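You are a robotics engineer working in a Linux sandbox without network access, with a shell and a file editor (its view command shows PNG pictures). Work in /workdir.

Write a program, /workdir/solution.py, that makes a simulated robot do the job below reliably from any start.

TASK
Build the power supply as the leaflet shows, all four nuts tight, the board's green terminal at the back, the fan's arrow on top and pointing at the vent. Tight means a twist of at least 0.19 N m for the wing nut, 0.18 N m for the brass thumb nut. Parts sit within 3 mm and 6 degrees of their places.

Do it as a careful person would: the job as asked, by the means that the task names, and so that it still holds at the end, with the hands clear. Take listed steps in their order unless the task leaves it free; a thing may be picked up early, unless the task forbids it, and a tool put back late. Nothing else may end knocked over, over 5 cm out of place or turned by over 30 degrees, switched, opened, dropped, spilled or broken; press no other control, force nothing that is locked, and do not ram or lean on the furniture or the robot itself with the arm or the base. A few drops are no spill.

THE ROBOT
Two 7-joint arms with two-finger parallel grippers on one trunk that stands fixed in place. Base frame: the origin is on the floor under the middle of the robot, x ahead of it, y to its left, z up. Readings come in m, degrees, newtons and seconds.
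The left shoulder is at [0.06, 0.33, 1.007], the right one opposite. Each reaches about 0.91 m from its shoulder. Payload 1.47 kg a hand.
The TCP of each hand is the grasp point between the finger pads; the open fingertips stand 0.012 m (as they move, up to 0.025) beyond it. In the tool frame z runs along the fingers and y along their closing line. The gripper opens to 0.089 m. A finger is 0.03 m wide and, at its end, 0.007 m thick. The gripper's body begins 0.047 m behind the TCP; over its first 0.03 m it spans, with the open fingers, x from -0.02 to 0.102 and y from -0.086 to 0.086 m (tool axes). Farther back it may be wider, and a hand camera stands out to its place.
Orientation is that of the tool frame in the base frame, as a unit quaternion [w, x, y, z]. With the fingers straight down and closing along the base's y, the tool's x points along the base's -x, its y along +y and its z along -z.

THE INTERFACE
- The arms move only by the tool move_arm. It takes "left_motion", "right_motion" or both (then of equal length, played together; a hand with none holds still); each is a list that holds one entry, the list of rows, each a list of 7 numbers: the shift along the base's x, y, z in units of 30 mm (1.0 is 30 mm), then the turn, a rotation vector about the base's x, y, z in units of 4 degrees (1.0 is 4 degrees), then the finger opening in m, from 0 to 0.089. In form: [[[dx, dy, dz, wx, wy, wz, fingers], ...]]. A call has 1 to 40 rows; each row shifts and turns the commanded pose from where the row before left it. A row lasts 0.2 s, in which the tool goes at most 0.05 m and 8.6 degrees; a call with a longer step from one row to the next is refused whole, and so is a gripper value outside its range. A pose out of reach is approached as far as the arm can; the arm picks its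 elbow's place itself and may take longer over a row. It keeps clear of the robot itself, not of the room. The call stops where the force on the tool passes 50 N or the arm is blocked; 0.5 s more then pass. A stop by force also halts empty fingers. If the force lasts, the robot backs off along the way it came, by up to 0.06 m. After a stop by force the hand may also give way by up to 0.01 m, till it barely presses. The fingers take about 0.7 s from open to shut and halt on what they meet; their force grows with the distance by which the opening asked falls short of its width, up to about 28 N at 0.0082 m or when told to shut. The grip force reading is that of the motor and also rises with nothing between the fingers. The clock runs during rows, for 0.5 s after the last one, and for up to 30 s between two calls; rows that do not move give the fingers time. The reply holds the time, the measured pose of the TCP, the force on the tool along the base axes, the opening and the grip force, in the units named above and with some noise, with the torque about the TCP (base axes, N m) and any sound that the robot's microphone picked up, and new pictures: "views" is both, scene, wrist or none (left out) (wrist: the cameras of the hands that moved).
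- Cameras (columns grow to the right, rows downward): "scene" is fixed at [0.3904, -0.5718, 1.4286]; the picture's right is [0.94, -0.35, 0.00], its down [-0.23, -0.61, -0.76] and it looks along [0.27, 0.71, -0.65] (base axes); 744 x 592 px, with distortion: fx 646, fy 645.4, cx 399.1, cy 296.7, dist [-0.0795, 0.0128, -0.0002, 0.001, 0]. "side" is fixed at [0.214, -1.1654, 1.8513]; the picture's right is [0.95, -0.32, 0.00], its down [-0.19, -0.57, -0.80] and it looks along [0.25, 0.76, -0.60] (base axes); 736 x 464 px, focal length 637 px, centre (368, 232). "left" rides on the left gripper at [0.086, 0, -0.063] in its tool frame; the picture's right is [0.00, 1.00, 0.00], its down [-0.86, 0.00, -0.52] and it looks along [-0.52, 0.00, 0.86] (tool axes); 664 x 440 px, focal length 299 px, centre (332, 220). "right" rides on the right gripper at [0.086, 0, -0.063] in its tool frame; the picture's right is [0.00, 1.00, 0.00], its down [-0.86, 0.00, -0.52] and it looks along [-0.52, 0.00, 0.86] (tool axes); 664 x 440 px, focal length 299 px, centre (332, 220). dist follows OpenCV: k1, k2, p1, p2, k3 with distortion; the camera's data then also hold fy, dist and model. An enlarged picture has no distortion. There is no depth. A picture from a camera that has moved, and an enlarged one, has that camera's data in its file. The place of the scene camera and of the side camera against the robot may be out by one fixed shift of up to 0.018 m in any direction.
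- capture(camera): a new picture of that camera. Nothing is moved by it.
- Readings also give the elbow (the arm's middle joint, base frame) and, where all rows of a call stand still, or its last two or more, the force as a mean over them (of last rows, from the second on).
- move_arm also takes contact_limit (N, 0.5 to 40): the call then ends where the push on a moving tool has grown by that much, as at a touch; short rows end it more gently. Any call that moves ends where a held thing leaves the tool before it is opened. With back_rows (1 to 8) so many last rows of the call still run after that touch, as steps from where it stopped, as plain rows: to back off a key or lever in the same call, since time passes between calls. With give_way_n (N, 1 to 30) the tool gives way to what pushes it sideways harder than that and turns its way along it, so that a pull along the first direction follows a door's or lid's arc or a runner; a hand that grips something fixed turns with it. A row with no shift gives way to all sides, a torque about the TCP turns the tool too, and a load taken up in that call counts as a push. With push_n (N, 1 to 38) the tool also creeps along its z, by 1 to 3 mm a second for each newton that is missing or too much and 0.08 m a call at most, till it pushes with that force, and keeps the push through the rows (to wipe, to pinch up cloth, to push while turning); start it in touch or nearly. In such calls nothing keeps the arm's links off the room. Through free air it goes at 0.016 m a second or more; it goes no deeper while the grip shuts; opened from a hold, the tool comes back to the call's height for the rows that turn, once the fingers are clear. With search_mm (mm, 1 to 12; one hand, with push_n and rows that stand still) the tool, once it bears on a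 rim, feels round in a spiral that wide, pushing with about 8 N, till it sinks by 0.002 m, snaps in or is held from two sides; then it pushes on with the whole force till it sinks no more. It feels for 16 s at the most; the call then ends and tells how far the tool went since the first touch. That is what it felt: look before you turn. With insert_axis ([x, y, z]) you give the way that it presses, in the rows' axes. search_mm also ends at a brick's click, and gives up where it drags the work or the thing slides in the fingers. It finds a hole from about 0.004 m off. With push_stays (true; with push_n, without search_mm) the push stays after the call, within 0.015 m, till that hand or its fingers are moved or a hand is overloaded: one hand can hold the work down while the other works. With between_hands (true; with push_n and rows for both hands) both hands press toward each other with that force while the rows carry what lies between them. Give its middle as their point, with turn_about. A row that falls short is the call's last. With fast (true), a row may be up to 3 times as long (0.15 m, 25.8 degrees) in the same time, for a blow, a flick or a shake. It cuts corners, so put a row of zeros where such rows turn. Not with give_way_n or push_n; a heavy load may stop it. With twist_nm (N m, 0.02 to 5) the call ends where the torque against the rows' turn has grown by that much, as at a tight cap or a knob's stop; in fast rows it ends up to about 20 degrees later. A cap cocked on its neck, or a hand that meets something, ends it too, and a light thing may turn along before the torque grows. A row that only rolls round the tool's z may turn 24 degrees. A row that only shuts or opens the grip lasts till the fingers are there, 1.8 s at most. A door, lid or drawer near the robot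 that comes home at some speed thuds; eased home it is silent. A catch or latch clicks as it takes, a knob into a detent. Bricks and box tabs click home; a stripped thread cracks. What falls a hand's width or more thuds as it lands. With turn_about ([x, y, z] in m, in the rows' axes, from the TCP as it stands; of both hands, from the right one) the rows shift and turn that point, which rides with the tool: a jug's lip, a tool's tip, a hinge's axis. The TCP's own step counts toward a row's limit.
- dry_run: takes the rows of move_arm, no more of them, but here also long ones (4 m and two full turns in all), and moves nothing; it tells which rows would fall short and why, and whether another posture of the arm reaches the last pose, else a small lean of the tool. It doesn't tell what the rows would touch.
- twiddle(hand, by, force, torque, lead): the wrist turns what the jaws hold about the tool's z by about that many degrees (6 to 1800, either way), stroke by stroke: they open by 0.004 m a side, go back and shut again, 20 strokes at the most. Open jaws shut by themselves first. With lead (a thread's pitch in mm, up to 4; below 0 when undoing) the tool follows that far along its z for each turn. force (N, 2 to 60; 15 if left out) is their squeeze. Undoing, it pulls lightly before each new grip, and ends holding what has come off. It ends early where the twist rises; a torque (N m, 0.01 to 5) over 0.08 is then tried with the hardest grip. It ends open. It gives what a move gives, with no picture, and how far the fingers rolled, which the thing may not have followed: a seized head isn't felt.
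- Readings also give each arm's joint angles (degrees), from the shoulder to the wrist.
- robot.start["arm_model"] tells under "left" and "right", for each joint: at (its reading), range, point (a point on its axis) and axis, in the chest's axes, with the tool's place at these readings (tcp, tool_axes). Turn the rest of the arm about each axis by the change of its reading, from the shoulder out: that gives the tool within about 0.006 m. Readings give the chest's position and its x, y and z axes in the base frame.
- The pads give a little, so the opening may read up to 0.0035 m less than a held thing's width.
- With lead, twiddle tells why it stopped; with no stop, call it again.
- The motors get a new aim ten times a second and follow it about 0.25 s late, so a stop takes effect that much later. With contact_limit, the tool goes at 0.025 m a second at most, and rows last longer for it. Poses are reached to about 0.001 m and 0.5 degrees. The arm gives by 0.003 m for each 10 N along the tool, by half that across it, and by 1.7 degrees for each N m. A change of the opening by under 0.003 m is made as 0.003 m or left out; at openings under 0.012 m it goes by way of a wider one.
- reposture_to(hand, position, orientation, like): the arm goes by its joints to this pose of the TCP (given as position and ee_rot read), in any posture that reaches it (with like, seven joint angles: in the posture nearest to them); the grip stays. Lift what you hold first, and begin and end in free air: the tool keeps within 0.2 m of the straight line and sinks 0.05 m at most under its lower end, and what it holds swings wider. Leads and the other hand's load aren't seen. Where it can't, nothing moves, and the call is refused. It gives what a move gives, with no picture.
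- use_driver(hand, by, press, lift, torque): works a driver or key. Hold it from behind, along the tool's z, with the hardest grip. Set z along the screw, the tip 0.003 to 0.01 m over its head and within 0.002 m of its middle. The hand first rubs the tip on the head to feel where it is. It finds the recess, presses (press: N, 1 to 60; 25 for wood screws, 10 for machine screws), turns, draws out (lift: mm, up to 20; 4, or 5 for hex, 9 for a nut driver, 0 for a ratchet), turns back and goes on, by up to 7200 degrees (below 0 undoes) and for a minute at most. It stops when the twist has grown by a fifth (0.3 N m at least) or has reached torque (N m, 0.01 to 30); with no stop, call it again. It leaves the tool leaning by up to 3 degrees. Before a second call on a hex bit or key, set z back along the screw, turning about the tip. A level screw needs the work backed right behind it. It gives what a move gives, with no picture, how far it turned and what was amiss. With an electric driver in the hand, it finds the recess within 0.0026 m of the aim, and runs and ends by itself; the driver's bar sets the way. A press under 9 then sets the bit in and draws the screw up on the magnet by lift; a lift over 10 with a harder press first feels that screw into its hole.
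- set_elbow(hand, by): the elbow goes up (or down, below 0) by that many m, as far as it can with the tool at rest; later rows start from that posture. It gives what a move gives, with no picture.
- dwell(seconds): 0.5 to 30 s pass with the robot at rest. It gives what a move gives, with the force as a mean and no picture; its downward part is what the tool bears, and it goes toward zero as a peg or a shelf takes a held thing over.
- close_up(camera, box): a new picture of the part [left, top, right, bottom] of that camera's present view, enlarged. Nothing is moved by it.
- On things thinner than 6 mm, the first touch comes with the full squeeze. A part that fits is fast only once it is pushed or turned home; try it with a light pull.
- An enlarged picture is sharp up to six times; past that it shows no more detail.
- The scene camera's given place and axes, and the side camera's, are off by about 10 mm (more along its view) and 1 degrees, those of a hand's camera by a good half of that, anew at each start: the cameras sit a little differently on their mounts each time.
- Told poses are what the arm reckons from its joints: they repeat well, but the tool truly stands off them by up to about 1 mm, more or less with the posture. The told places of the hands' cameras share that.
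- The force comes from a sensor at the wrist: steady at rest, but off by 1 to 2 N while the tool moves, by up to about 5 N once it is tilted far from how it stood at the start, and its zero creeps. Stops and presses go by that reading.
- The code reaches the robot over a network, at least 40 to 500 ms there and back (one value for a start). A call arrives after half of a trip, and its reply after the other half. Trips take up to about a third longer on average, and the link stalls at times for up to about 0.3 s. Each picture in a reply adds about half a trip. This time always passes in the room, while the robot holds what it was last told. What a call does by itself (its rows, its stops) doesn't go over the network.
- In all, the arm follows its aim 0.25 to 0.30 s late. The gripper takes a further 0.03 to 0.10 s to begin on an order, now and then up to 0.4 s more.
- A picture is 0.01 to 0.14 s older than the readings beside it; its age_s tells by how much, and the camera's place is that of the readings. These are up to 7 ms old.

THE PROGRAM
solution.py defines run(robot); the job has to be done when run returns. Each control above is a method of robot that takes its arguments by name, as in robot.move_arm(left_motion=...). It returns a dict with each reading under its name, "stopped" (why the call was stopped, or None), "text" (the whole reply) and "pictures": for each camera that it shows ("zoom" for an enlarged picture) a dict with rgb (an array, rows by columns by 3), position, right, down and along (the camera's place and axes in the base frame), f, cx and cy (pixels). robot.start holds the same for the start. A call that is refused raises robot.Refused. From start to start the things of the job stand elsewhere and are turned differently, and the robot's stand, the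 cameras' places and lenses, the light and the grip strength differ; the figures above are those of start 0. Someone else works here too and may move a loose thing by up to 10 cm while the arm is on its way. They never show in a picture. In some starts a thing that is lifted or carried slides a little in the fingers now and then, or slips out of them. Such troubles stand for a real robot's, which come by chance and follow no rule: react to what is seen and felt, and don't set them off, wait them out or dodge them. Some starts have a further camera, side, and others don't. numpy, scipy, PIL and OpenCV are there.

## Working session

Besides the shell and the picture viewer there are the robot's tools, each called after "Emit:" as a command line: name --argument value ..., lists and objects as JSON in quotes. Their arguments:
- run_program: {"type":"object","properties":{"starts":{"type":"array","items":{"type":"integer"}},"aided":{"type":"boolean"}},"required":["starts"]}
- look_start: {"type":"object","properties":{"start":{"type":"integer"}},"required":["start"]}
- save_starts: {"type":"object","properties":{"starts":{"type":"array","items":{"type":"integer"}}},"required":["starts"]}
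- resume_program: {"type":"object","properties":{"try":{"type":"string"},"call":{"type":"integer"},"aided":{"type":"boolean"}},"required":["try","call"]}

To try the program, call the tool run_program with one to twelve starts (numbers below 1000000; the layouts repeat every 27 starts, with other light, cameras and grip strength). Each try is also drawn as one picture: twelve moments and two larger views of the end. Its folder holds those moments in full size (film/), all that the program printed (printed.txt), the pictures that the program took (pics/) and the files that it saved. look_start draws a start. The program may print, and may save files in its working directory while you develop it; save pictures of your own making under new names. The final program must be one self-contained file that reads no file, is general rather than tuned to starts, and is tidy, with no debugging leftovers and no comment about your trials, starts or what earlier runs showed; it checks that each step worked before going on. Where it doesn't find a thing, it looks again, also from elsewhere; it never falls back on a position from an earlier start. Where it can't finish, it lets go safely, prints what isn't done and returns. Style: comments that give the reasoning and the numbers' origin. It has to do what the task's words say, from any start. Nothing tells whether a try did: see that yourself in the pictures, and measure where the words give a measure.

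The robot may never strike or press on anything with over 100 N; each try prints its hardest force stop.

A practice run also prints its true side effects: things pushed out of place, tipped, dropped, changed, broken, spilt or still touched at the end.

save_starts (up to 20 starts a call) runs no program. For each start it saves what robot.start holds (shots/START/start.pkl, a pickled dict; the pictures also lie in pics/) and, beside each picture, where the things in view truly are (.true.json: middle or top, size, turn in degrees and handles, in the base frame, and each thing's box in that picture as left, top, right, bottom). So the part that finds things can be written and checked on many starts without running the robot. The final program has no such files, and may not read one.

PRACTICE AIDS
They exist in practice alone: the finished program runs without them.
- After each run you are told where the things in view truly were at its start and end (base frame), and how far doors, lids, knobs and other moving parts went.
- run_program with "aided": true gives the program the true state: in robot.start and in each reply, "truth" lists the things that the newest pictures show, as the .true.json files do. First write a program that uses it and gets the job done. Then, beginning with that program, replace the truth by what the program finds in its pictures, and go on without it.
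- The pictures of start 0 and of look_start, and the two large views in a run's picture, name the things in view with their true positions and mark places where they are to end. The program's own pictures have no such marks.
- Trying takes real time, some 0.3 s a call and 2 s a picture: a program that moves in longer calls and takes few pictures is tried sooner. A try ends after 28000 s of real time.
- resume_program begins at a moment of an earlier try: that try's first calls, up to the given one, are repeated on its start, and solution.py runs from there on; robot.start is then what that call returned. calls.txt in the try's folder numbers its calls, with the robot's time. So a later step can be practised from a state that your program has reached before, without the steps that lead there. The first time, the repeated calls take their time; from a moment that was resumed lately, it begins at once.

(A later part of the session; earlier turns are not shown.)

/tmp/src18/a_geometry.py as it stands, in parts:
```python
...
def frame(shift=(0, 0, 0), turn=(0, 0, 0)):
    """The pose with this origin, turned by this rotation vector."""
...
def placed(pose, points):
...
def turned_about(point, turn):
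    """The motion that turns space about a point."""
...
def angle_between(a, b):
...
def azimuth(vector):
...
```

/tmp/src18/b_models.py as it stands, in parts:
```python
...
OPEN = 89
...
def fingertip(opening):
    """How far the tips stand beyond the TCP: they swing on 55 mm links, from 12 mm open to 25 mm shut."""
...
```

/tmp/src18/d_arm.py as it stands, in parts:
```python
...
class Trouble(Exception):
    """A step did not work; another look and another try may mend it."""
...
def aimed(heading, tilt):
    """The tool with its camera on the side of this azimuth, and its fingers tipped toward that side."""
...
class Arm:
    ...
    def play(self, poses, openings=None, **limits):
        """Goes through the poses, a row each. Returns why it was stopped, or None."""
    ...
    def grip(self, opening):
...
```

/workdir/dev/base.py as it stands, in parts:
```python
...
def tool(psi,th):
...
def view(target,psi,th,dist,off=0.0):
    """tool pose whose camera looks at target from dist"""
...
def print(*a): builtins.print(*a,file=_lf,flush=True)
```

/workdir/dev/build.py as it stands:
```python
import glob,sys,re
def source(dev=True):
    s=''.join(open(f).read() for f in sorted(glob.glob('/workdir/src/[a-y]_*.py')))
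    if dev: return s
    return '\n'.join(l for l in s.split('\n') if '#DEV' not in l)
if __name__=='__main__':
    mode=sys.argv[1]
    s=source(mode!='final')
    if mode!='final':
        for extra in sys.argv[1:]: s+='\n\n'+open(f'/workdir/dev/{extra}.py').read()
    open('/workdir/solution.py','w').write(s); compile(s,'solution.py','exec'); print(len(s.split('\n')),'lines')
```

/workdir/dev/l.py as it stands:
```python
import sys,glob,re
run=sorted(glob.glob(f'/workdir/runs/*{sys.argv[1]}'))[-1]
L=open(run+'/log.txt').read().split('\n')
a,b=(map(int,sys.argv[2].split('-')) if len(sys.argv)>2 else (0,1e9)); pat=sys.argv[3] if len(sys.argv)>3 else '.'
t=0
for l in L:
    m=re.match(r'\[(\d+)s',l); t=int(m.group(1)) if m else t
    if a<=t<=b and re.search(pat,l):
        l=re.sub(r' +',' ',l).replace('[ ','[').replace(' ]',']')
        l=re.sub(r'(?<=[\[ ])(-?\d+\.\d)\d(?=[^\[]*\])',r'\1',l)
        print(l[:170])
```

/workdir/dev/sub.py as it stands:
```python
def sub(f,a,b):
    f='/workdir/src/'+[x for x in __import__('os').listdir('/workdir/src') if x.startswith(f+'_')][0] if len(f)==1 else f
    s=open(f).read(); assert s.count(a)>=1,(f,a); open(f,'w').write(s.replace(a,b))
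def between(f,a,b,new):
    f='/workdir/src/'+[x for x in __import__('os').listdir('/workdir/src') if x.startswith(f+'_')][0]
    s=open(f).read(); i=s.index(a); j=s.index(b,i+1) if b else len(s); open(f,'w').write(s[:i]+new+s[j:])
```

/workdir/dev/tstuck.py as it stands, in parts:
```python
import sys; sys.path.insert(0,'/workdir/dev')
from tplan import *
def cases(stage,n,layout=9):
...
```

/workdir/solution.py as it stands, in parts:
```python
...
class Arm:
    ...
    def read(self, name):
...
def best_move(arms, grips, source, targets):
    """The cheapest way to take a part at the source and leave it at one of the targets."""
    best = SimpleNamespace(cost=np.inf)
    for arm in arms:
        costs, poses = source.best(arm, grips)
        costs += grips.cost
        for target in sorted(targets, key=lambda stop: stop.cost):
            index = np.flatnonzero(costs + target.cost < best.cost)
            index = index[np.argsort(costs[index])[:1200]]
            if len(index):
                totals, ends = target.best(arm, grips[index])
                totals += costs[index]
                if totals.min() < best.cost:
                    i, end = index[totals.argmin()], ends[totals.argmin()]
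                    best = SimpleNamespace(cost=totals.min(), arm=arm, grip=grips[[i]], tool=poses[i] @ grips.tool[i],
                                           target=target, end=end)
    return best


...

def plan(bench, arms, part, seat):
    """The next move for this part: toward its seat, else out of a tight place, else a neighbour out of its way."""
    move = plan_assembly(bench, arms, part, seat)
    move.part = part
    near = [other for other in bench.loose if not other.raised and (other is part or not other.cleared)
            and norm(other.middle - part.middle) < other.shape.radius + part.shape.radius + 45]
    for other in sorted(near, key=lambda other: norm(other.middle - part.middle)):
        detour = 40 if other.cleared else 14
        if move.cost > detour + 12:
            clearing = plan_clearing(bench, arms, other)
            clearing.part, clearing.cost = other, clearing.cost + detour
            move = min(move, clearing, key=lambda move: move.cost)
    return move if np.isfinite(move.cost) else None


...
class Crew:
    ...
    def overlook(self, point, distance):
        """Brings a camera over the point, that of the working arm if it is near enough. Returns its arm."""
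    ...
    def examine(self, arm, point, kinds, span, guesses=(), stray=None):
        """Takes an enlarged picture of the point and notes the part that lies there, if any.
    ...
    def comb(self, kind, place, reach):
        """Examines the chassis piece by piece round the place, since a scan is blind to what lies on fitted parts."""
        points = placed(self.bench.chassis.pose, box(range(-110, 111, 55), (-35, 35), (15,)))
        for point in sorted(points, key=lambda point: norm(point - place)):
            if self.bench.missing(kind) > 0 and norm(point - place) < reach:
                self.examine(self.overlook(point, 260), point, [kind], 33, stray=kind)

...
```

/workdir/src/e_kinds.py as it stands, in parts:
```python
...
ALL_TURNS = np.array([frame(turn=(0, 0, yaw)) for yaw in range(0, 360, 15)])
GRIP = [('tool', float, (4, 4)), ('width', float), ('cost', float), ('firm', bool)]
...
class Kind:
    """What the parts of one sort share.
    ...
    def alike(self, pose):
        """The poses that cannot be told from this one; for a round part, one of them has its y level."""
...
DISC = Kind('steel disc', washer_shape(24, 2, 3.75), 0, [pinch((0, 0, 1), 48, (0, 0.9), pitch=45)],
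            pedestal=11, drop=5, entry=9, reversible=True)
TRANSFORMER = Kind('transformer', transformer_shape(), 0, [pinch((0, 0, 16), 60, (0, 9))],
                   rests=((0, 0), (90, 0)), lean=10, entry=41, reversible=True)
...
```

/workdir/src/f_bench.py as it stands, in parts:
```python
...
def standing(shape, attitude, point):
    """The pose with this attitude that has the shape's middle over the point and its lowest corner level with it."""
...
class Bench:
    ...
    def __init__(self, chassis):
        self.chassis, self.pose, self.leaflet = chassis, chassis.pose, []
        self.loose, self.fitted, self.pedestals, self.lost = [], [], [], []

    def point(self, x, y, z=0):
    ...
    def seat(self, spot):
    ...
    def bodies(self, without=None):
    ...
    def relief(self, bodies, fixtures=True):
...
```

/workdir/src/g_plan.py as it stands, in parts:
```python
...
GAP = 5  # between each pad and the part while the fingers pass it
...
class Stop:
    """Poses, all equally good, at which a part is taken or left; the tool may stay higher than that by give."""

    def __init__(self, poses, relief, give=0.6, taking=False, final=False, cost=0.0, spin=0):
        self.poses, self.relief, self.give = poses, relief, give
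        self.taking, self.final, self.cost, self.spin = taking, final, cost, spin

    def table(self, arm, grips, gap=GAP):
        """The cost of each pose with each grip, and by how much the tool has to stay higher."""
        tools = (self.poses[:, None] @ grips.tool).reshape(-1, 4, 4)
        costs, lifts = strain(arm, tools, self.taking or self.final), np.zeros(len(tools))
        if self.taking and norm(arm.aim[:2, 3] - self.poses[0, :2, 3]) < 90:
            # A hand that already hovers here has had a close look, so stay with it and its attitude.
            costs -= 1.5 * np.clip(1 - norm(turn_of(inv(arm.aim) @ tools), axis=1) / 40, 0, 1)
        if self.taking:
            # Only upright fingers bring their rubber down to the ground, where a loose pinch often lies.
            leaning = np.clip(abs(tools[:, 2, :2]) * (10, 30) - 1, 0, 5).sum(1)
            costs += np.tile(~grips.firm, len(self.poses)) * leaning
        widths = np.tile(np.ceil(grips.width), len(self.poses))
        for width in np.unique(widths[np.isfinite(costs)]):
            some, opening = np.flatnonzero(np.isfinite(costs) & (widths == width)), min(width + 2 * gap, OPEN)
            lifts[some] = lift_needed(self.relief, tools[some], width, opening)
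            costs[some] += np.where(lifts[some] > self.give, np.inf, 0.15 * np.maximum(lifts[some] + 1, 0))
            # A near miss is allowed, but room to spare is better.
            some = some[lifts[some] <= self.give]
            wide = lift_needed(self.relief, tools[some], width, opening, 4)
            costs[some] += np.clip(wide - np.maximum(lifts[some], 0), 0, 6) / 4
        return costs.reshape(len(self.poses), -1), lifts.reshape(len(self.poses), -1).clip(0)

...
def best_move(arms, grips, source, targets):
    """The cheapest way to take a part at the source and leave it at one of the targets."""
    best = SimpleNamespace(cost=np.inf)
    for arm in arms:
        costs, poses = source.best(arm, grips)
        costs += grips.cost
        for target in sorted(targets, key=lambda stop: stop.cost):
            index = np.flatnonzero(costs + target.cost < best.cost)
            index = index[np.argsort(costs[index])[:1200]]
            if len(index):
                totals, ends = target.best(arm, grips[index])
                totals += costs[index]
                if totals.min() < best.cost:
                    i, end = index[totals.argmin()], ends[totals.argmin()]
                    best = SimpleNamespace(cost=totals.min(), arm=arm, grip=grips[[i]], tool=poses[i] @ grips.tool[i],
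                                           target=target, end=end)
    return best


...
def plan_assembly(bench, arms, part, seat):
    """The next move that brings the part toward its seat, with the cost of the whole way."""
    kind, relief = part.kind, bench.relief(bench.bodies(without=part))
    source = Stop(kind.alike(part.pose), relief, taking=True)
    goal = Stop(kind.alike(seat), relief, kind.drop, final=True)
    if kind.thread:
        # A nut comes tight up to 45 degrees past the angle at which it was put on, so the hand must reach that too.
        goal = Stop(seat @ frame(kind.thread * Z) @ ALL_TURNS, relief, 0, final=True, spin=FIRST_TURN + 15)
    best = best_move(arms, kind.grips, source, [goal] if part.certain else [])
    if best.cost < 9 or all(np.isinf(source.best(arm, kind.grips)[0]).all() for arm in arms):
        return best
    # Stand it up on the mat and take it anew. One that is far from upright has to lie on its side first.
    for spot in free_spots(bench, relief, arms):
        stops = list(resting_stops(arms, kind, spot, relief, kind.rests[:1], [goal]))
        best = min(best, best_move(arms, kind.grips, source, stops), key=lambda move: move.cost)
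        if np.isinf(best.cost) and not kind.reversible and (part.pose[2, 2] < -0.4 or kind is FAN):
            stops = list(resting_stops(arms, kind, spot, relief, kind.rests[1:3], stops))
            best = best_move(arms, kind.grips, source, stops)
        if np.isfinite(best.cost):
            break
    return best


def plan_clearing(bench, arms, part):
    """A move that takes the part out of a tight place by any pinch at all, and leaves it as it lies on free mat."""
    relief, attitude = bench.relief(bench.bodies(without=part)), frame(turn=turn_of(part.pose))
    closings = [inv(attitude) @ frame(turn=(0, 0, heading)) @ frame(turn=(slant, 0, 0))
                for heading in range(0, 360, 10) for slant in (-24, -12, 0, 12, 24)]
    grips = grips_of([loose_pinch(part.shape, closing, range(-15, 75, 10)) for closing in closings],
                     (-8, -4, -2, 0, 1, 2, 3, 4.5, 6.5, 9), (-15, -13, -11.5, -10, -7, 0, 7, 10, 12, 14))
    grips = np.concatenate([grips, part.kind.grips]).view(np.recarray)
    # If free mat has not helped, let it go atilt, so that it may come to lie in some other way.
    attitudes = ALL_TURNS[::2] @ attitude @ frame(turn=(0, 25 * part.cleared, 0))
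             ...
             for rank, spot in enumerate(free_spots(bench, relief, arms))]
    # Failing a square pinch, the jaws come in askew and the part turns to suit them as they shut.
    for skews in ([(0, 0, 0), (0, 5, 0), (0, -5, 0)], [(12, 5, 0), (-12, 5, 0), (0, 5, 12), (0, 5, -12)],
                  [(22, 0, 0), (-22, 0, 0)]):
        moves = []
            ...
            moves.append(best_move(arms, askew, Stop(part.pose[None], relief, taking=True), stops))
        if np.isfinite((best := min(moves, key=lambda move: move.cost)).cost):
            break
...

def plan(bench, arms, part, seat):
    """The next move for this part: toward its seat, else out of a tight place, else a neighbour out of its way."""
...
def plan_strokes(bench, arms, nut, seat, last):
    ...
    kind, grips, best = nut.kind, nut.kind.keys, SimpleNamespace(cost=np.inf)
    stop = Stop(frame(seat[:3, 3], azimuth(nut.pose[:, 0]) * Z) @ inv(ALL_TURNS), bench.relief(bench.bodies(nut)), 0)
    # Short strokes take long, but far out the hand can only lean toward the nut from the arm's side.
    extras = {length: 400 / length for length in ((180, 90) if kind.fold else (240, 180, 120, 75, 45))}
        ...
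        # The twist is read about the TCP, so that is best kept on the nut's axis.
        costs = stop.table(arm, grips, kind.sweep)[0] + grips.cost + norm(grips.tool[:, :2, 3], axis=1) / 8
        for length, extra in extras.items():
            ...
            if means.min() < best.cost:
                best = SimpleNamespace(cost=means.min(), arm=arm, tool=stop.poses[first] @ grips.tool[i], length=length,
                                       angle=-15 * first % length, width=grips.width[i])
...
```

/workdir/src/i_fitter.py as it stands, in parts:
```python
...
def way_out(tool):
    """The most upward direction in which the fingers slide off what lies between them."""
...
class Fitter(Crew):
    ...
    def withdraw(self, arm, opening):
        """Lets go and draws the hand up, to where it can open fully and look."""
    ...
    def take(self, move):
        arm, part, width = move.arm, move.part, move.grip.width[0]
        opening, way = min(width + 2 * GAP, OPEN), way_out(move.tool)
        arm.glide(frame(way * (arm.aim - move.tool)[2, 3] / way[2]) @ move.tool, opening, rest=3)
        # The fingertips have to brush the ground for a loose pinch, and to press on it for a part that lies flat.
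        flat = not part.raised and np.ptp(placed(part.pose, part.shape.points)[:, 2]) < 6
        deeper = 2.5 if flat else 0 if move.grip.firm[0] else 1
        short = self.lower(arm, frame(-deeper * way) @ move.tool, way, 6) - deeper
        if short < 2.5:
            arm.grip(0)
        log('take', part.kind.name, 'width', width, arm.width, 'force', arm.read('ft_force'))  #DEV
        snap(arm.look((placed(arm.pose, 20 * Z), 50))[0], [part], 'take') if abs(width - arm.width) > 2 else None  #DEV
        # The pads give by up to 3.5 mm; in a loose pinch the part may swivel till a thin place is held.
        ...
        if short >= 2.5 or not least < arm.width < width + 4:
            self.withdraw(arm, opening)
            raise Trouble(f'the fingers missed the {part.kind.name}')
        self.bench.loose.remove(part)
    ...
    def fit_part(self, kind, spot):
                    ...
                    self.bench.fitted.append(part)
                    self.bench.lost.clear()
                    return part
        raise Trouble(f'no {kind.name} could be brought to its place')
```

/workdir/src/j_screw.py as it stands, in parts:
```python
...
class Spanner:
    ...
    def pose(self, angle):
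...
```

Emit:
run_program --starts '[225,227,238]' --aided true

```text
start 225: the program ran to its end; ended at 512 s after 356 calls; force stops 0; side effects: none; picture: runs/020_start225/film.png
truly, at the start (base frame, m): rubber pad middle [0.508, 0.219, 0.764], turned -88.0 degrees; ring transformer middle [0.693, 0.224, 0.768], turned -88.0 degrees; steel clamp disc middle [0.598, 0.222, 0.764], turned -88.0 degrees; rubber pad middle [0.505, 0.319, 0.764], turned -88.0 degrees; ring transformer middle [0.555, 0.421, 0.764], turned 58.0 degrees; steel clamp disc middle [0.595, 0.321, 0.764], turned -88.0 degrees; nylon spacer middle [0.463, -0.344, 0.759], turned 61.0 degrees; nylon spacer middle [0.491, -0.139, 0.759], turned -37.0 degrees; nylon spacer middle [0.482, -0.219, 0.759], turned 42.0 degrees; nylon spacer middle [0.627, -0.381, 0.759], turned -171.0 degrees; rectifier board middle [0.665, -0.207, 0.78], turned -88.0 degrees; cooling fan middle [0.632, -0.328, 0.782], turned -29.0 degrees; wing nut middle [0.432, 0.112, 0.75], turned -11.0 degrees; wing nut middle [0.502, 0.059, 0.761], turned 2.0 degrees; brass thumb nut middle [0.482, -0.027, 0.759], turned 137.0 degrees; brass thumb nut middle [0.433, -0.141, 0.747], turned -50.0 degrees
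truly, at the end (base frame, m): rubber pad middle [0.508, 0.219, 0.764], turned -88.0 degrees; ring transformer middle [0.693, 0.224, 0.768], turned -88.0 degrees; steel clamp disc middle [0.685, 0.369, 0.753], turned -42.0 degrees; rubber pad middle [0.505, 0.319, 0.764], turned -88.0 degrees; ring transformer middle [0.555, 0.426, 0.763], turned 58.0 degrees; steel clamp disc middle [0.595, 0.322, 0.764], turned -88.0 degrees; nylon spacer middle [0.463, -0.343, 0.759], turned 61.0 degrees; nylon spacer middle [0.491, -0.139, 0.759], turned -37.0 degrees; nylon spacer middle [0.482, -0.219, 0.759], turned 42.0 degrees; nylon spacer middle [0.627, -0.381, 0.759], turned -171.0 degrees; rectifier board middle [0.665, -0.207, 0.78], turned -88.0 degrees; cooling fan middle [0.632, -0.328, 0.782], turned -29.0 degrees; wing nut middle [0.428, 0.112, 0.748], turned -10.0 degrees; wing nut middle [0.502, 0.059, 0.761], turned 2.0 degrees; brass thumb nut middle [0.482, -0.027, 0.759], turned 137.0 degrees; brass thumb nut middle [0.433, -0.141, 0.747], turned -50.0 degrees
Giving up: test over.
Not done: steel disc.

start 227: the program ran to its end; ended at 566 s after 360 calls; force stops 0; side effects: none; picture: runs/020_start227/film.png
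truly, at the start (base frame, m): rubber pad middle [0.562, 0.222, 0.764], turned -99.0 degrees; ring transformer middle [0.777, 0.175, 0.768], turned -135.0 degrees; steel clamp disc middle [0.651, 0.208, 0.764], turned -99.0 degrees; rubber pad middle [0.577, 0.321, 0.764], turned -99.0 degrees; ring transformer middle [0.784, 0.277, 0.768], turned -171.0 degrees; steel clamp disc middle [0.666, 0.307, 0.764], turned -99.0 degrees; nylon spacer middle [0.477, 0.091, 0.759], turned 169.0 degrees; nylon spacer middle [0.537, -0.092, 0.759], turned 152.0 degrees; nylon spacer middle [0.471, -0.368, 0.759], turned 60.0 degrees; nylon spacer middle [0.743, -0.239, 0.747], turned -154.0 degrees; rectifier board middle [0.64, -0.225, 0.78], turned -99.0 degrees; cooling fan middle [0.583, -0.318, 0.782], turned 59.0 degrees; wing nut middle [0.499, 0.123, 0.759], turned 126.0 degrees; wing nut middle [0.528, 0.065, 0.761], turned -9.0 degrees; brass thumb nut middle [0.543, -0.044, 0.759], turned -144.0 degrees; brass thumb nut middle [0.45, -0.153, 0.759], turned -17.0 degrees
truly, at the end (base frame, m): rubber pad middle [0.562, 0.222, 0.764], turned -99.0 degrees; ring transformer middle [0.777, 0.175, 0.768], turned -135.0 degrees; steel clamp disc middle [0.464, -0.258, 0.753], turned -131.0 degrees; rubber pad middle [0.577, 0.321, 0.764], turned -99.0 degrees; ring transformer middle [0.784, 0.277, 0.768], turned -171.0 degrees; steel clamp disc middle [0.666, 0.307, 0.764], turned -99.0 degrees; nylon spacer middle [0.477, 0.091, 0.759], turned 169.0 degrees; nylon spacer middle [0.538, -0.092, 0.759], turned 152.0 degrees; nylon spacer middle [0.471, -0.368, 0.759], turned 60.0 degrees; nylon spacer middle [0.743, -0.239, 0.747], turned -154.0 degrees; rectifier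 board middle [0.641, -0.225, 0.78], turned -99.0 degrees; cooling fan middle [0.583, -0.319, 0.782], turned 58.0 degrees; wing nut middle [0.5, 0.121, 0.759], turned 126.0 degrees; wing nut middle [0.528, 0.065, 0.761], turned -9.0 degrees; brass thumb nut middle [0.543, -0.044, 0.759], turned -144.0 degrees; brass thumb nut middle [0.45, -0.153, 0.759], turned -17.0 degrees
Giving up: test over.
Not done: steel disc.

start 238: the program ran to its end; ended at 454 s after 338 calls; force stops 0; side effects: none; picture: runs/020_start238/film.png
truly, at the start (base frame, m): rubber pad middle [0.506, 0.346, 0.764], turned -75.0 degrees; ring transformer middle [0.692, 0.419, 0.768], turned 49.0 degrees; steel clamp disc middle [0.593, 0.368, 0.764], turned -75.0 degrees; rubber pad middle [0.481, 0.443, 0.764], turned -75.0 degrees; ring transformer middle [0.688, 0.552, 0.768], turned -6.0 degrees; steel clamp disc middle [0.568, 0.465, 0.764], turned -75.0 degrees; nylon spacer middle [0.593, -0.124, 0.759], turned 0.0 degrees; nylon spacer middle [0.598, -0.231, 0.759], turned -170.0 degrees; nylon spacer middle [0.759, -0.194, 0.759], turned -170.0 degrees; nylon spacer middle [0.692, -0.22, 0.759], turned 171.0 degrees; rectifier board middle [0.754, -0.034, 0.78], turned -75.0 degrees; cooling fan middle [0.825, -0.139, 0.782], turned 10.0 degrees; wing nut middle [0.492, 0.264, 0.759], turned -2.0 degrees; wing nut middle [0.551, 0.207, 0.759], turned 16.0 degrees; brass thumb nut middle [0.528, 0.049, 0.759], turned 168.0 degrees; brass thumb nut middle [0.552, 0.007, 0.759], turned -74.0 degrees
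truly, at the end (base frame, m): rubber pad middle [0.506, 0.346, 0.764], turned -75.0 degrees; ring transformer middle [0.692, 0.419, 0.768], turned 49.0 degrees; steel clamp disc middle [0.53, 0.122, 0.753], turned -123.0 degrees; rubber pad middle [0.481, 0.443, 0.764], turned -75.0 degrees; ring transformer middle [0.688, 0.552, 0.768], turned -6.0 degrees; steel clamp disc middle [0.568, 0.465, 0.764], turned -75.0 degrees; nylon spacer middle [0.593, -0.124, 0.759], turned 0.0 degrees; nylon spacer middle [0.598, -0.231, 0.759], turned -170.0 degrees; nylon spacer middle [0.759, -0.194, 0.759], turned -170.0 degrees; nylon spacer middle [0.692, -0.22, 0.759], turned 171.0 degrees; rectifier board middle [0.755, -0.034, 0.78], turned -75.0 degrees; cooling fan middle [0.825, -0.139, 0.782], turned 10.0 degrees; wing nut middle [0.495, 0.264, 0.759], turned -1.0 degrees; wing nut middle [0.554, 0.207, 0.759], turned 17.0 degrees; brass thumb nut middle [0.529, 0.049, 0.759], turned 168.0 degrees; brass thumb nut middle [0.552, 0.007, 0.759], turned -74.0 degrees
Giving up: test over.
Not done: steel disc.
```

```bash
cd /workdir; grep -h VAR runs/020_start*/log.txt | sed -E 's/^[^V]*VAR //; s/ +/ /g; s/TRUE.*//' | sort -n -k1,1 -k2,2 -k3,3 | cut -c1-120; python dev/l.py 019_start197 880-935 | cut -c1-140
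```

```text
0 2.50 47.30 lift -0.23 F 5.00 5.90 g 0.6 w 48.00 47.50 0.00 0.00 
0 2.50 47.30 lift -0.56 F 3.40 3.90 g 1.3 w 46.70 46.40 0.00 0.00 
0 2.50 47.30 lift -0.62 F 3.80 5.90 g 1.6 w 47.20 46.80 0.00 0.00 
0 8 47.30 lift -0.14 F 11.80 1.60 g 0.0 w 50.40 47.30 0.00 0.00 the held thing left the tool; the commanded pose is now 
0 8 47.30 lift -0.55 F 11.50 12.80 g 2.8 w 47.60 46.70 0.00 0.00 
0 8 47.30 lift -0.77 F 13.70 15.30 g 4.9 w 48.80 46.80 0.00 0.00 
5 4 47.30 lift -0.19 F 5.00 6.70 g 1.6 w 47.60 46.70 0.00 0.00 
5 4 47.30 lift -0.24 F 6.90 11.40 g 2.5 w 47.20 46.40 0.00 0.00 
5 4 47.30 lift -1.54 F 7.60 7.90 g 3.0 w 48.50 47.50 0.00 0.00 
12 2.50 0 lift -0.39 F 3.60 8.50 g 19.2 w 0.00 0.00 0.00 0.00 the held thing left the tool; the commanded pose is now th
12 2.50 0 lift -0.40 F 6.00 8.20 g 24.9 w 46.30 46.30 46.30 46.30 
12 2.50 0 lift 0.14 F 3.60 6.30 g 28.0 w 46.40 46.40 46.40 46.40 
12 2.50 47.30 lift -0.08 F 3.60 6.50 g 1.5 w 47.20 46.80 0.00 0.00 
12 2.50 47.30 lift -0.17 F 3.60 5.40 g 1.5 w 46.70 46.40 0.00 0.00 
12 2.50 47.30 lift -0.31 F 4.40 5.80 g 1.7 w 47.30 46.80 44.90 0.00 
25 2.50 0 lift 0.17 F 3.50 5.80 g 28.1 w 46.40 46.40 46.40 46.40 
25 2.50 0 lift 0.17 F 4.30 11.10 g 18.4 w 0.00 0.00 0.00 0.00 
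25 2.50 0 lift 0.17 F 5.50 3.90 g 24.0 w 46.30 46.30 46.30 46.30 
25 2.50 47.30 lift -0.84 F 5.50 5.70 g 2.6 w 47.50 46.80 45.60 45.60 
25 2.50 47.30 lift 0.07 F 4.50 6.90 g 1.1 w 47.60 46.80 0.00 0.00 
25 2.50 47.30 lift 0.12 F 3.20 5.40 g 1.3 w 46.40 46.10 0.00 0.00 
25 7 47.30 lift -0.16 F 11.10 3.20 g 0.3 w 51.60 46.40 46.40 46.40 the held thing left the tool; the commanded pose is n
25 7 47.30 lift -1.10 F 10.20 2.00 g 0.7 w 46.80 46.80 46.30 46.30 the held thing left the tool; the commanded pose is n
25 7 47.30 lift 0.14 F 14.30 15.70 g 5.1 w 48.00 46.40 0.00 0.00 
33 0.50 47.30 lift -0.07 F 1.50 3.60 g 0.8 w 47.30 46.70 0.00 0.00 
33 0.50 47.30 lift -0.28 F 2.20 3.40 g 1.3 w 47.20 47.20 0.00 0.00 
33 0.50 47.30 lift -0.45 F 3.30 5.00 g 1.1 w 48.00 47.50 46.10 46.10 
40 2.50 0 lift 0.20 F 5.50 1.00 g 18.4 w 0.00 0.00 0.00 0.00 the held thing left the tool; the commanded pose is now the
40 2.50 0 lift 0.24 F 6.00 1.80 g 22.4 w 0.00 0.00 0.00 0.00 the held thing left the tool; the commanded pose is now the
40 2.50 0 lift 0.37 F 5.00 7.10 g 24.1 w 46.40 46.40 46.40 46.40 
40 2.50 47.30 lift -0.29 F 5.70 6.60 g 1.8 w 46.80 46.10 0.00 0.00 
40 2.50 47.30 lift -0.40 F 6.00 7.30 g 2.2 w 48.00 47.20 0.00 0.00 
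40 2.50 47.30 lift 0.29 F 5.80 6.30 g 0.8 w 46.70 46.40 0.00 0.00 
55 2.50 47.30 lift 0.27 F 5.30 6.40 g 1.4 w 48.00 47.50 0.00 0.00 
55 2.50 47.30 lift 0.40 F 6.70 1.70 g 0.0 w 47.20 47.20 0.00 0.00 the held thing left the tool; the commanded pose is no
55 2.50 47.30 lift 0.67 F 6.90 7.70 g 1.3 w 46.70 46.40 46.40 46.40 
[882s c548 p90] examine True steel disc 0.96 136.36 [-214.4 -41.3 3.6] tilt 0.23 11 TRUE[-0.6 -0. -0.5] t0 y-92.0
[882s c548 p91] plan steel disc left 1.19 final True give 5 grip [48.] [0.8] tilt 15 15 spare 175.22
[890s c553 p91] lower [0.3 -0.2 0.0] [1.2 -0.4 -0.3] None
[892s c554 p91] take steel disc width 48.00 46.80 force [1.3 -0.5 -0.4]
[896s c557 p91] grip steel disc 0 0.87 0.87 [-0.1 0.0 -0.0] [0.1 -0.7 0.0]
[896s c557 p92] held TRUE[0. -0.8 -0.2] t3 y-122.0
[896s c558 p92] chassis 0.91 [-0.3 0.4 -0.3 0.0 0.0 -0.]
[904s c564 p92] lower [-0.2 -0.2 0.6] [0.5 0.3 1.8] None
[909s c569 p92] seated steel disc 0.95 [-0.0 0.2 -0.3] yaw -92.88 TRUE[0.2 0.6 -0.6] t0 y-121.0
[909s c569 p93] CHECKPOINT 569 steel disc
[909s c569 p93] plan steel disc left 2.32 final True give 5 grip [48.] [0.7] tilt 14 15 spare 178.82
[913s c573 p93] examine True steel disc 0.93 130.75 [-314.3 -42.3 4.3] tilt 0.87 11 TRUE[-0. -0.2 -0.8] t0 y-92.0
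[913s c573 p94] plan steel disc left 0.99 final True give 5 grip [48.] [0.7] tilt 16 15 spare 184.00
[924s c580 p94] lower [-0.0 0.6 -0.4] [1.1 0. -0.7] None
[925s c581 p94] take steel disc width 48.00 46.80 force [1.2 0.1 -0.7]
[930s c584 p94] TROUBLE the steel disc slipped out of the fingers
```

```bash
cd /workdir; cat > /tmp/e.py <<'EOF'
import sys; sys.path.insert(0,'/workdir/dev')
from sub import *
sub('e','''TRANSFORMER = Kind(''','''# Upright fingers ride over a disc that lies on the ground. Tipped ones get at it with a corner of their rubber.
CORNER_GRIPS = [(frame(z * Z) @ aimed(0, tilt) @ frame((12.5 * np.sign(tilt), 0, 0.85 - fingertip(48))), 48, 2 + z, True)
                for tilt in (-14, 13, 22) for z in (1, 2)]
DISC.grips = np.r_[DISC.grips[DISC.grips.cost < 2], np.array(CORNER_GRIPS, GRIP)].view(np.recarray)
TRANSFORMER = Kind(''')
between('g','''    """Poses, all equally good''','''        """The cost of each pose with each grip''','''    """Poses, all equally good, at which a part is taken or left; the tool may stay higher than that by give.

    spin: how far the hand has to be able to turn on from there. misses: poses of the tool that failed to take it.
    """

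    def __init__(self, poses, relief, give=0.6, taking=False, final=False, cost=0.0, spin=0, gap=GAP, misses=()):
        self.poses, self.relief, self.give, self.gap = poses, relief, give, gap
        self.taking, self.final, self.cost, self.spin, self.misses = taking, final, cost, spin, misses

    def table(self, arm, grips):
''')
sub('g','min(width + 2 * gap, OPEN)','min(width + 2 * self.gap, OPEN)')
sub('g','''        widths = np.tile(np.ceil''','''        for miss in self.misses:
            costs += 4 * (angle_between(miss[2, :3], tools[:, 2, :3]) < 7)
        widths = np.tile(np.ceil''')
sub('g','target=target, end=end)','gap=source.gap, target=target, end=end)')
sub('g','source = Stop(kind.alike(part.pose), relief, taking=True)','source = Stop(kind.alike(part.pose), relief, taking=True, misses=bench.misses)')
between('g','''    # Failing a square pinch''','''        if np.isfinite((best := min(moves''','''    # Failing a square pinch, the jaws come in askew and the part turns to suit them; failing that, barely open.
    askews = ([(0, 0, 0), (0, 5, 0), (0, -5, 0)], [(12, 5, 0), (-12, 5, 0), (0, 5, 12), (0, 5, -12)],
              [(22, 0, 0), (-22, 0, 0)])
    for gap, skews in itertools.product((GAP, 1.5), askews):
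        source, moves = Stop(part.pose[None], relief, taking=True, gap=gap, misses=bench.misses), []
        for skew in skews:
            askew = grips.copy()
            askew.tool = grips.tool @ turned_about((0, 0, 20), skew)
            moves.append(best_move(arms, askew, source, stops))
''')
sub('g','''    stop = Stop(frame(seat[:3, 3], azimuth(nut.pose[:, 0]) * Z) @ inv(ALL_TURNS), bench.relief(bench.bodies(nut)), 0)
''','''    poses = frame(seat[:3, 3], azimuth(nut.pose[:, 0]) * Z) @ inv(ALL_TURNS)
    stop = Stop(poses, bench.relief(bench.bodies(without=nut)), 0, gap=kind.sweep)
''')
sub('g','stop.table(arm, grips, kind.sweep)[0]','stop.table(arm, grips)[0]')
sub('g','tool=stop.poses[first] @','tool=poses[first] @')
sub('i','opening, way = min(width + 2 * GAP, OPEN), way_out(move.tool)','opening, way = min(width + 2 * move.gap, OPEN), way_out(move.tool)')
sub('i','''        if short < 2.5:
            arm.grip(0)
''','''        if short < 2.5:
            # Jaws that arrive at full speed jump over a thin edge.
            arm.play([arm.aim] * (2 + 2 * flat), [width + 2.5] * (2 * flat) + [0, 0])
''')
sub('i','''flat = not part.raised and np.ptp(placed(part.pose, part.shape.points)[:, 2]) < 6''','''flat = bool(np.ptp(placed(part.pose, part.shape.points)[:, 2]) < 6) and not part.raised''')
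sub('i','''            self.withdraw(arm, opening)
            raise Trouble(f'the fingers missed''','''            self.bench.misses.append(move.tool)
            part.cleared = False
            self.withdraw(arm, opening)
            raise Trouble(f'the fingers missed''')
sub('i','''                    self.bench.lost.clear()
''','''                    self.bench.lost, self.bench.misses = [], []
''')
sub('f','''        self.loose, self.fitted, self.pedestals, self.lost = [], [], [], []
''','''        self.loose, self.fitted, self.pedestals = [], [], []
        # The present step's mishaps: the kind and last place of each part gone from sight, and the failed pinches.
        self.lost, self.misses = [], []
''')
EOF
python /tmp/e.py; (timeout 570 python dev/tstuck.py 40 0 5 > /tmp/a.txt 2>&1 &  timeout 570 python dev/tstuck.py 30 6 > /tmp/b.txt 2>&1; wait); cat /tmp/a.txt /tmp/b.txt
```

```text
spacer 3 of 40 costly 5 [(121, -9, 90), (130, -54, 90), (86, 65, 90)] 69
steel disc 0 of 40 costly 30 [] 81
wing nut 11 of 30 costly 16 [(-125, -40, 0), (-118, 54, 90), (116, 50, 90), (-125, 41, 118), (6, 44, 0), (-7, -54, 118), (105, 60, 90), (125, -54, 90), (9, -50, 90), (103, -55, 0), (121, 11, 118)] 82
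```

```bash
cd /workdir; cat > /tmp/t.py <<'EOF'
import sys; sys.path.insert(0,'/workdir/dev')
from tstuck import *
for n,(arms,B,part,seat,rest) in enumerate(cases(5,8)):
    if n>=4: part.pose=standing(DISC.shape,np.eye(4),B.point(-100+n*30,-140,-8-0.2*(n-4)))
    B.misses=[]; o=''
    for i in range(5):
        m=plan(B,arms,part,seat); o+=f' {m.cost:.0f}({-tilt(m.tool)},{-tilt(m.end@m.grip.tool[0])},g{m.gap},{"F" if m.target.final else m.target.give},x{inv(m.grip.tool[0])[0,3]:.0f})'; B.misses.append(m.tool)
    print(placed(inv(B.pose),part.middle).round(),o)
EOF
python /tmp/t.py
```

```text
[-55. -47.   1.]  6(13,13,g5,F,x-13) 7(-14,-14,g5,F,x13) 10(13,13,g5,F,x-13) 11(-14,-14,g5,F,x13) 14(13,13,g5,F,x-13)
[-64.  48.   1.]  20(0,0,g5,5,x6) 24(0,0,g5,5,x6) 28(0,0,g5,5,x6) 32(0,0,g5,5,x6) 36(0,0,g5,5,x6)
[-63.  44.   1.]  6(13,13,g5,F,x-13) 10(13,13,g5,F,x-13) 14(13,13,g5,F,x-13) 18(13,13,g5,F,x-13) 22(13,13,g5,F,x-13)
[-45.  51.   1.]  19(0,0,g5,5,x-6) 23(0,0,g5,5,x-6) 27(0,0,g5,5,x-6) 31(0,0,g5,5,x-6) 35(0,0,g5,5,x-6)
[  20. -140.   -7.]  4(13,13,g5,F,x-13) 4(22,22,g5,F,x-13) 6(-14,-14,g5,F,x13) 8(13,13,g5,F,x-13) 8(22,22,g5,F,x-13)
[  50. -140.   -7.]  4(13,13,g5,F,x-13) 4(22,22,g5,F,x-13) 7(-14,-14,g5,F,x13) 8(13,13,g5,F,x-13) 8(22,22,g5,F,x-13)
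[  80. -140.   -7.]  5(22,22,g5,F,x-13) 5(13,13,g5,F,x-13) 7(-14,-14,g5,F,x13) 9(22,22,g5,F,x-13) 9(13,13,g5,F,x-13)
[ 110. -140.   -8.]  5(22,22,g5,F,x-13) 5(13,13,g5,F,x-13) 7(-14,-14,g5,F,x13) 9(22,22,g5,F,x-13) 9(13,13,g5,F,x-13)
```

```bash
cd /workdir; cat > /tmp/e.py <<'EOF'
import sys; sys.path.insert(0,'/workdir/dev')
from sub import *
between('g','''    for gap, skews in itertools.product''','''def plan(bench''','''    best = SimpleNamespace(cost=np.inf)
    for rank, (gap, skews) in enumerate(itertools.product((GAP, 1.5), askews)):
        source = Stop(part.pose[None], relief, taking=True, cost=rank, gap=gap, misses=bench.misses)
        for skew in skews:
            askew = grips.copy()
            askew.tool = grips.tool @ turned_about((0, 0, 20), skew)
            best = min(best, best_move(arms, askew, source, stops), key=lambda move: move.cost)
        if best.cost < 14:
            break
    return best


''')
sub('h','self.examine(self.overlook(point, 260), point,','self.examine(self.overlook(point + next(self.asides) / 2, 260), point,')
EOF
python /tmp/e.py; python /tmp/t.py | head -4 & python dev/tplan.py 3 4 5 | cut -c1-250; wait; python dev/build.py final; awk 'length>120' solution.py; python dev/build.py debug stage1 b16
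```

```text
3: win *l27(10,10)r13(0,65)l3(15,15) fan *r28(55,55)l9(45,-37)r4(15,15) [8s]
4: spa *l23(30,30)l4(30,30) fan r7(30,30)l4(30,30) [7s]
5: spa r7(45,45) boa r9(15,15)l3(15,15) fan r7(15,15)l4(30,30) [7s]
[-55. -47.   1.]  6(13,13,g5,F,x-13) 7(-14,-14,g5,F,x13) 10(13,13,g5,F,x-13) 11(-14,-14,g5,F,x13) 14(13,13,g5,F,x-13)
[-64.  48.   1.]  20(0,0,g5,5,x6) 24(0,0,g5,5,x6) 28(0,0,g5,5,x6) 32(0,0,g5,5,x6) 36(0,0,g5,5,x6)
[-63.  44.   1.]  6(13,13,g5,F,x-13) 10(13,13,g5,F,x-13) 14(13,13,g5,F,x-13) 18(13,13,g5,F,x-13) 22(13,13,g5,F,x-13)
[-45.  51.   1.]  19(0,0,g5,5,x-6) 23(0,0,g5,5,x-6) 27(0,0,g5,5,x-6) 31(0,0,g5,5,x-6) 35(0,0,g5,5,x-6)
1943 lines
CORNER_GRIPS = [(frame(z * Z) @ aimed(0, tilt) @ frame((12.5 * np.sign(tilt), 0, 0.85 - fingertip(48))), 48, 2 + z, True)
2067 lines
```

```bash
cd /workdir && ls src dev && cat dev/b16.py && wc -l src/*.py solution.py && python -c "import ast;ast.parse(open('solution.py').read())"
```

```text
dev:
__pycache__
b16.py
b19.py
b20.py
ba.py
base.py
build.py
cal2.pkl
ck.py
collect.py
debug.py
exp.py
hard.pkl
kin.py
l.py
layouts.py
lib.py
log.txt
m.py
mon.sh
mont.py
show.py
stage1.py
sub.py
t.py
t1.py
t2.py
t3.py
t4.py
t5.py
tcal.py
tfan.py
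tfind.py
todd.py
tphantom.py
tplan.py
tri.py
truth.py
tstroke.py
tstuck.py
twing.py
x1.py

src:
a_geometry.py
b_models.py
c_vision.py
d_arm.py
e_kinds.py
f_bench.py
g_plan.py
h_crew.py
i_fitter.py
j_screw.py
k_run.py
PARTS={}
OVER=()
   127 src/a_geometry.py
   109 src/b_models.py
   231 src/c_vision.py
   221 src/d_arm.py
   143 src/e_kinds.py
   258 src/f_bench.py
   227 src/g_plan.py
   228 src/h_crew.py
   250 src/i_fitter.py
   159 src/j_screw.py
    25 src/k_run.py
  2066 solution.py
  4044 total
```

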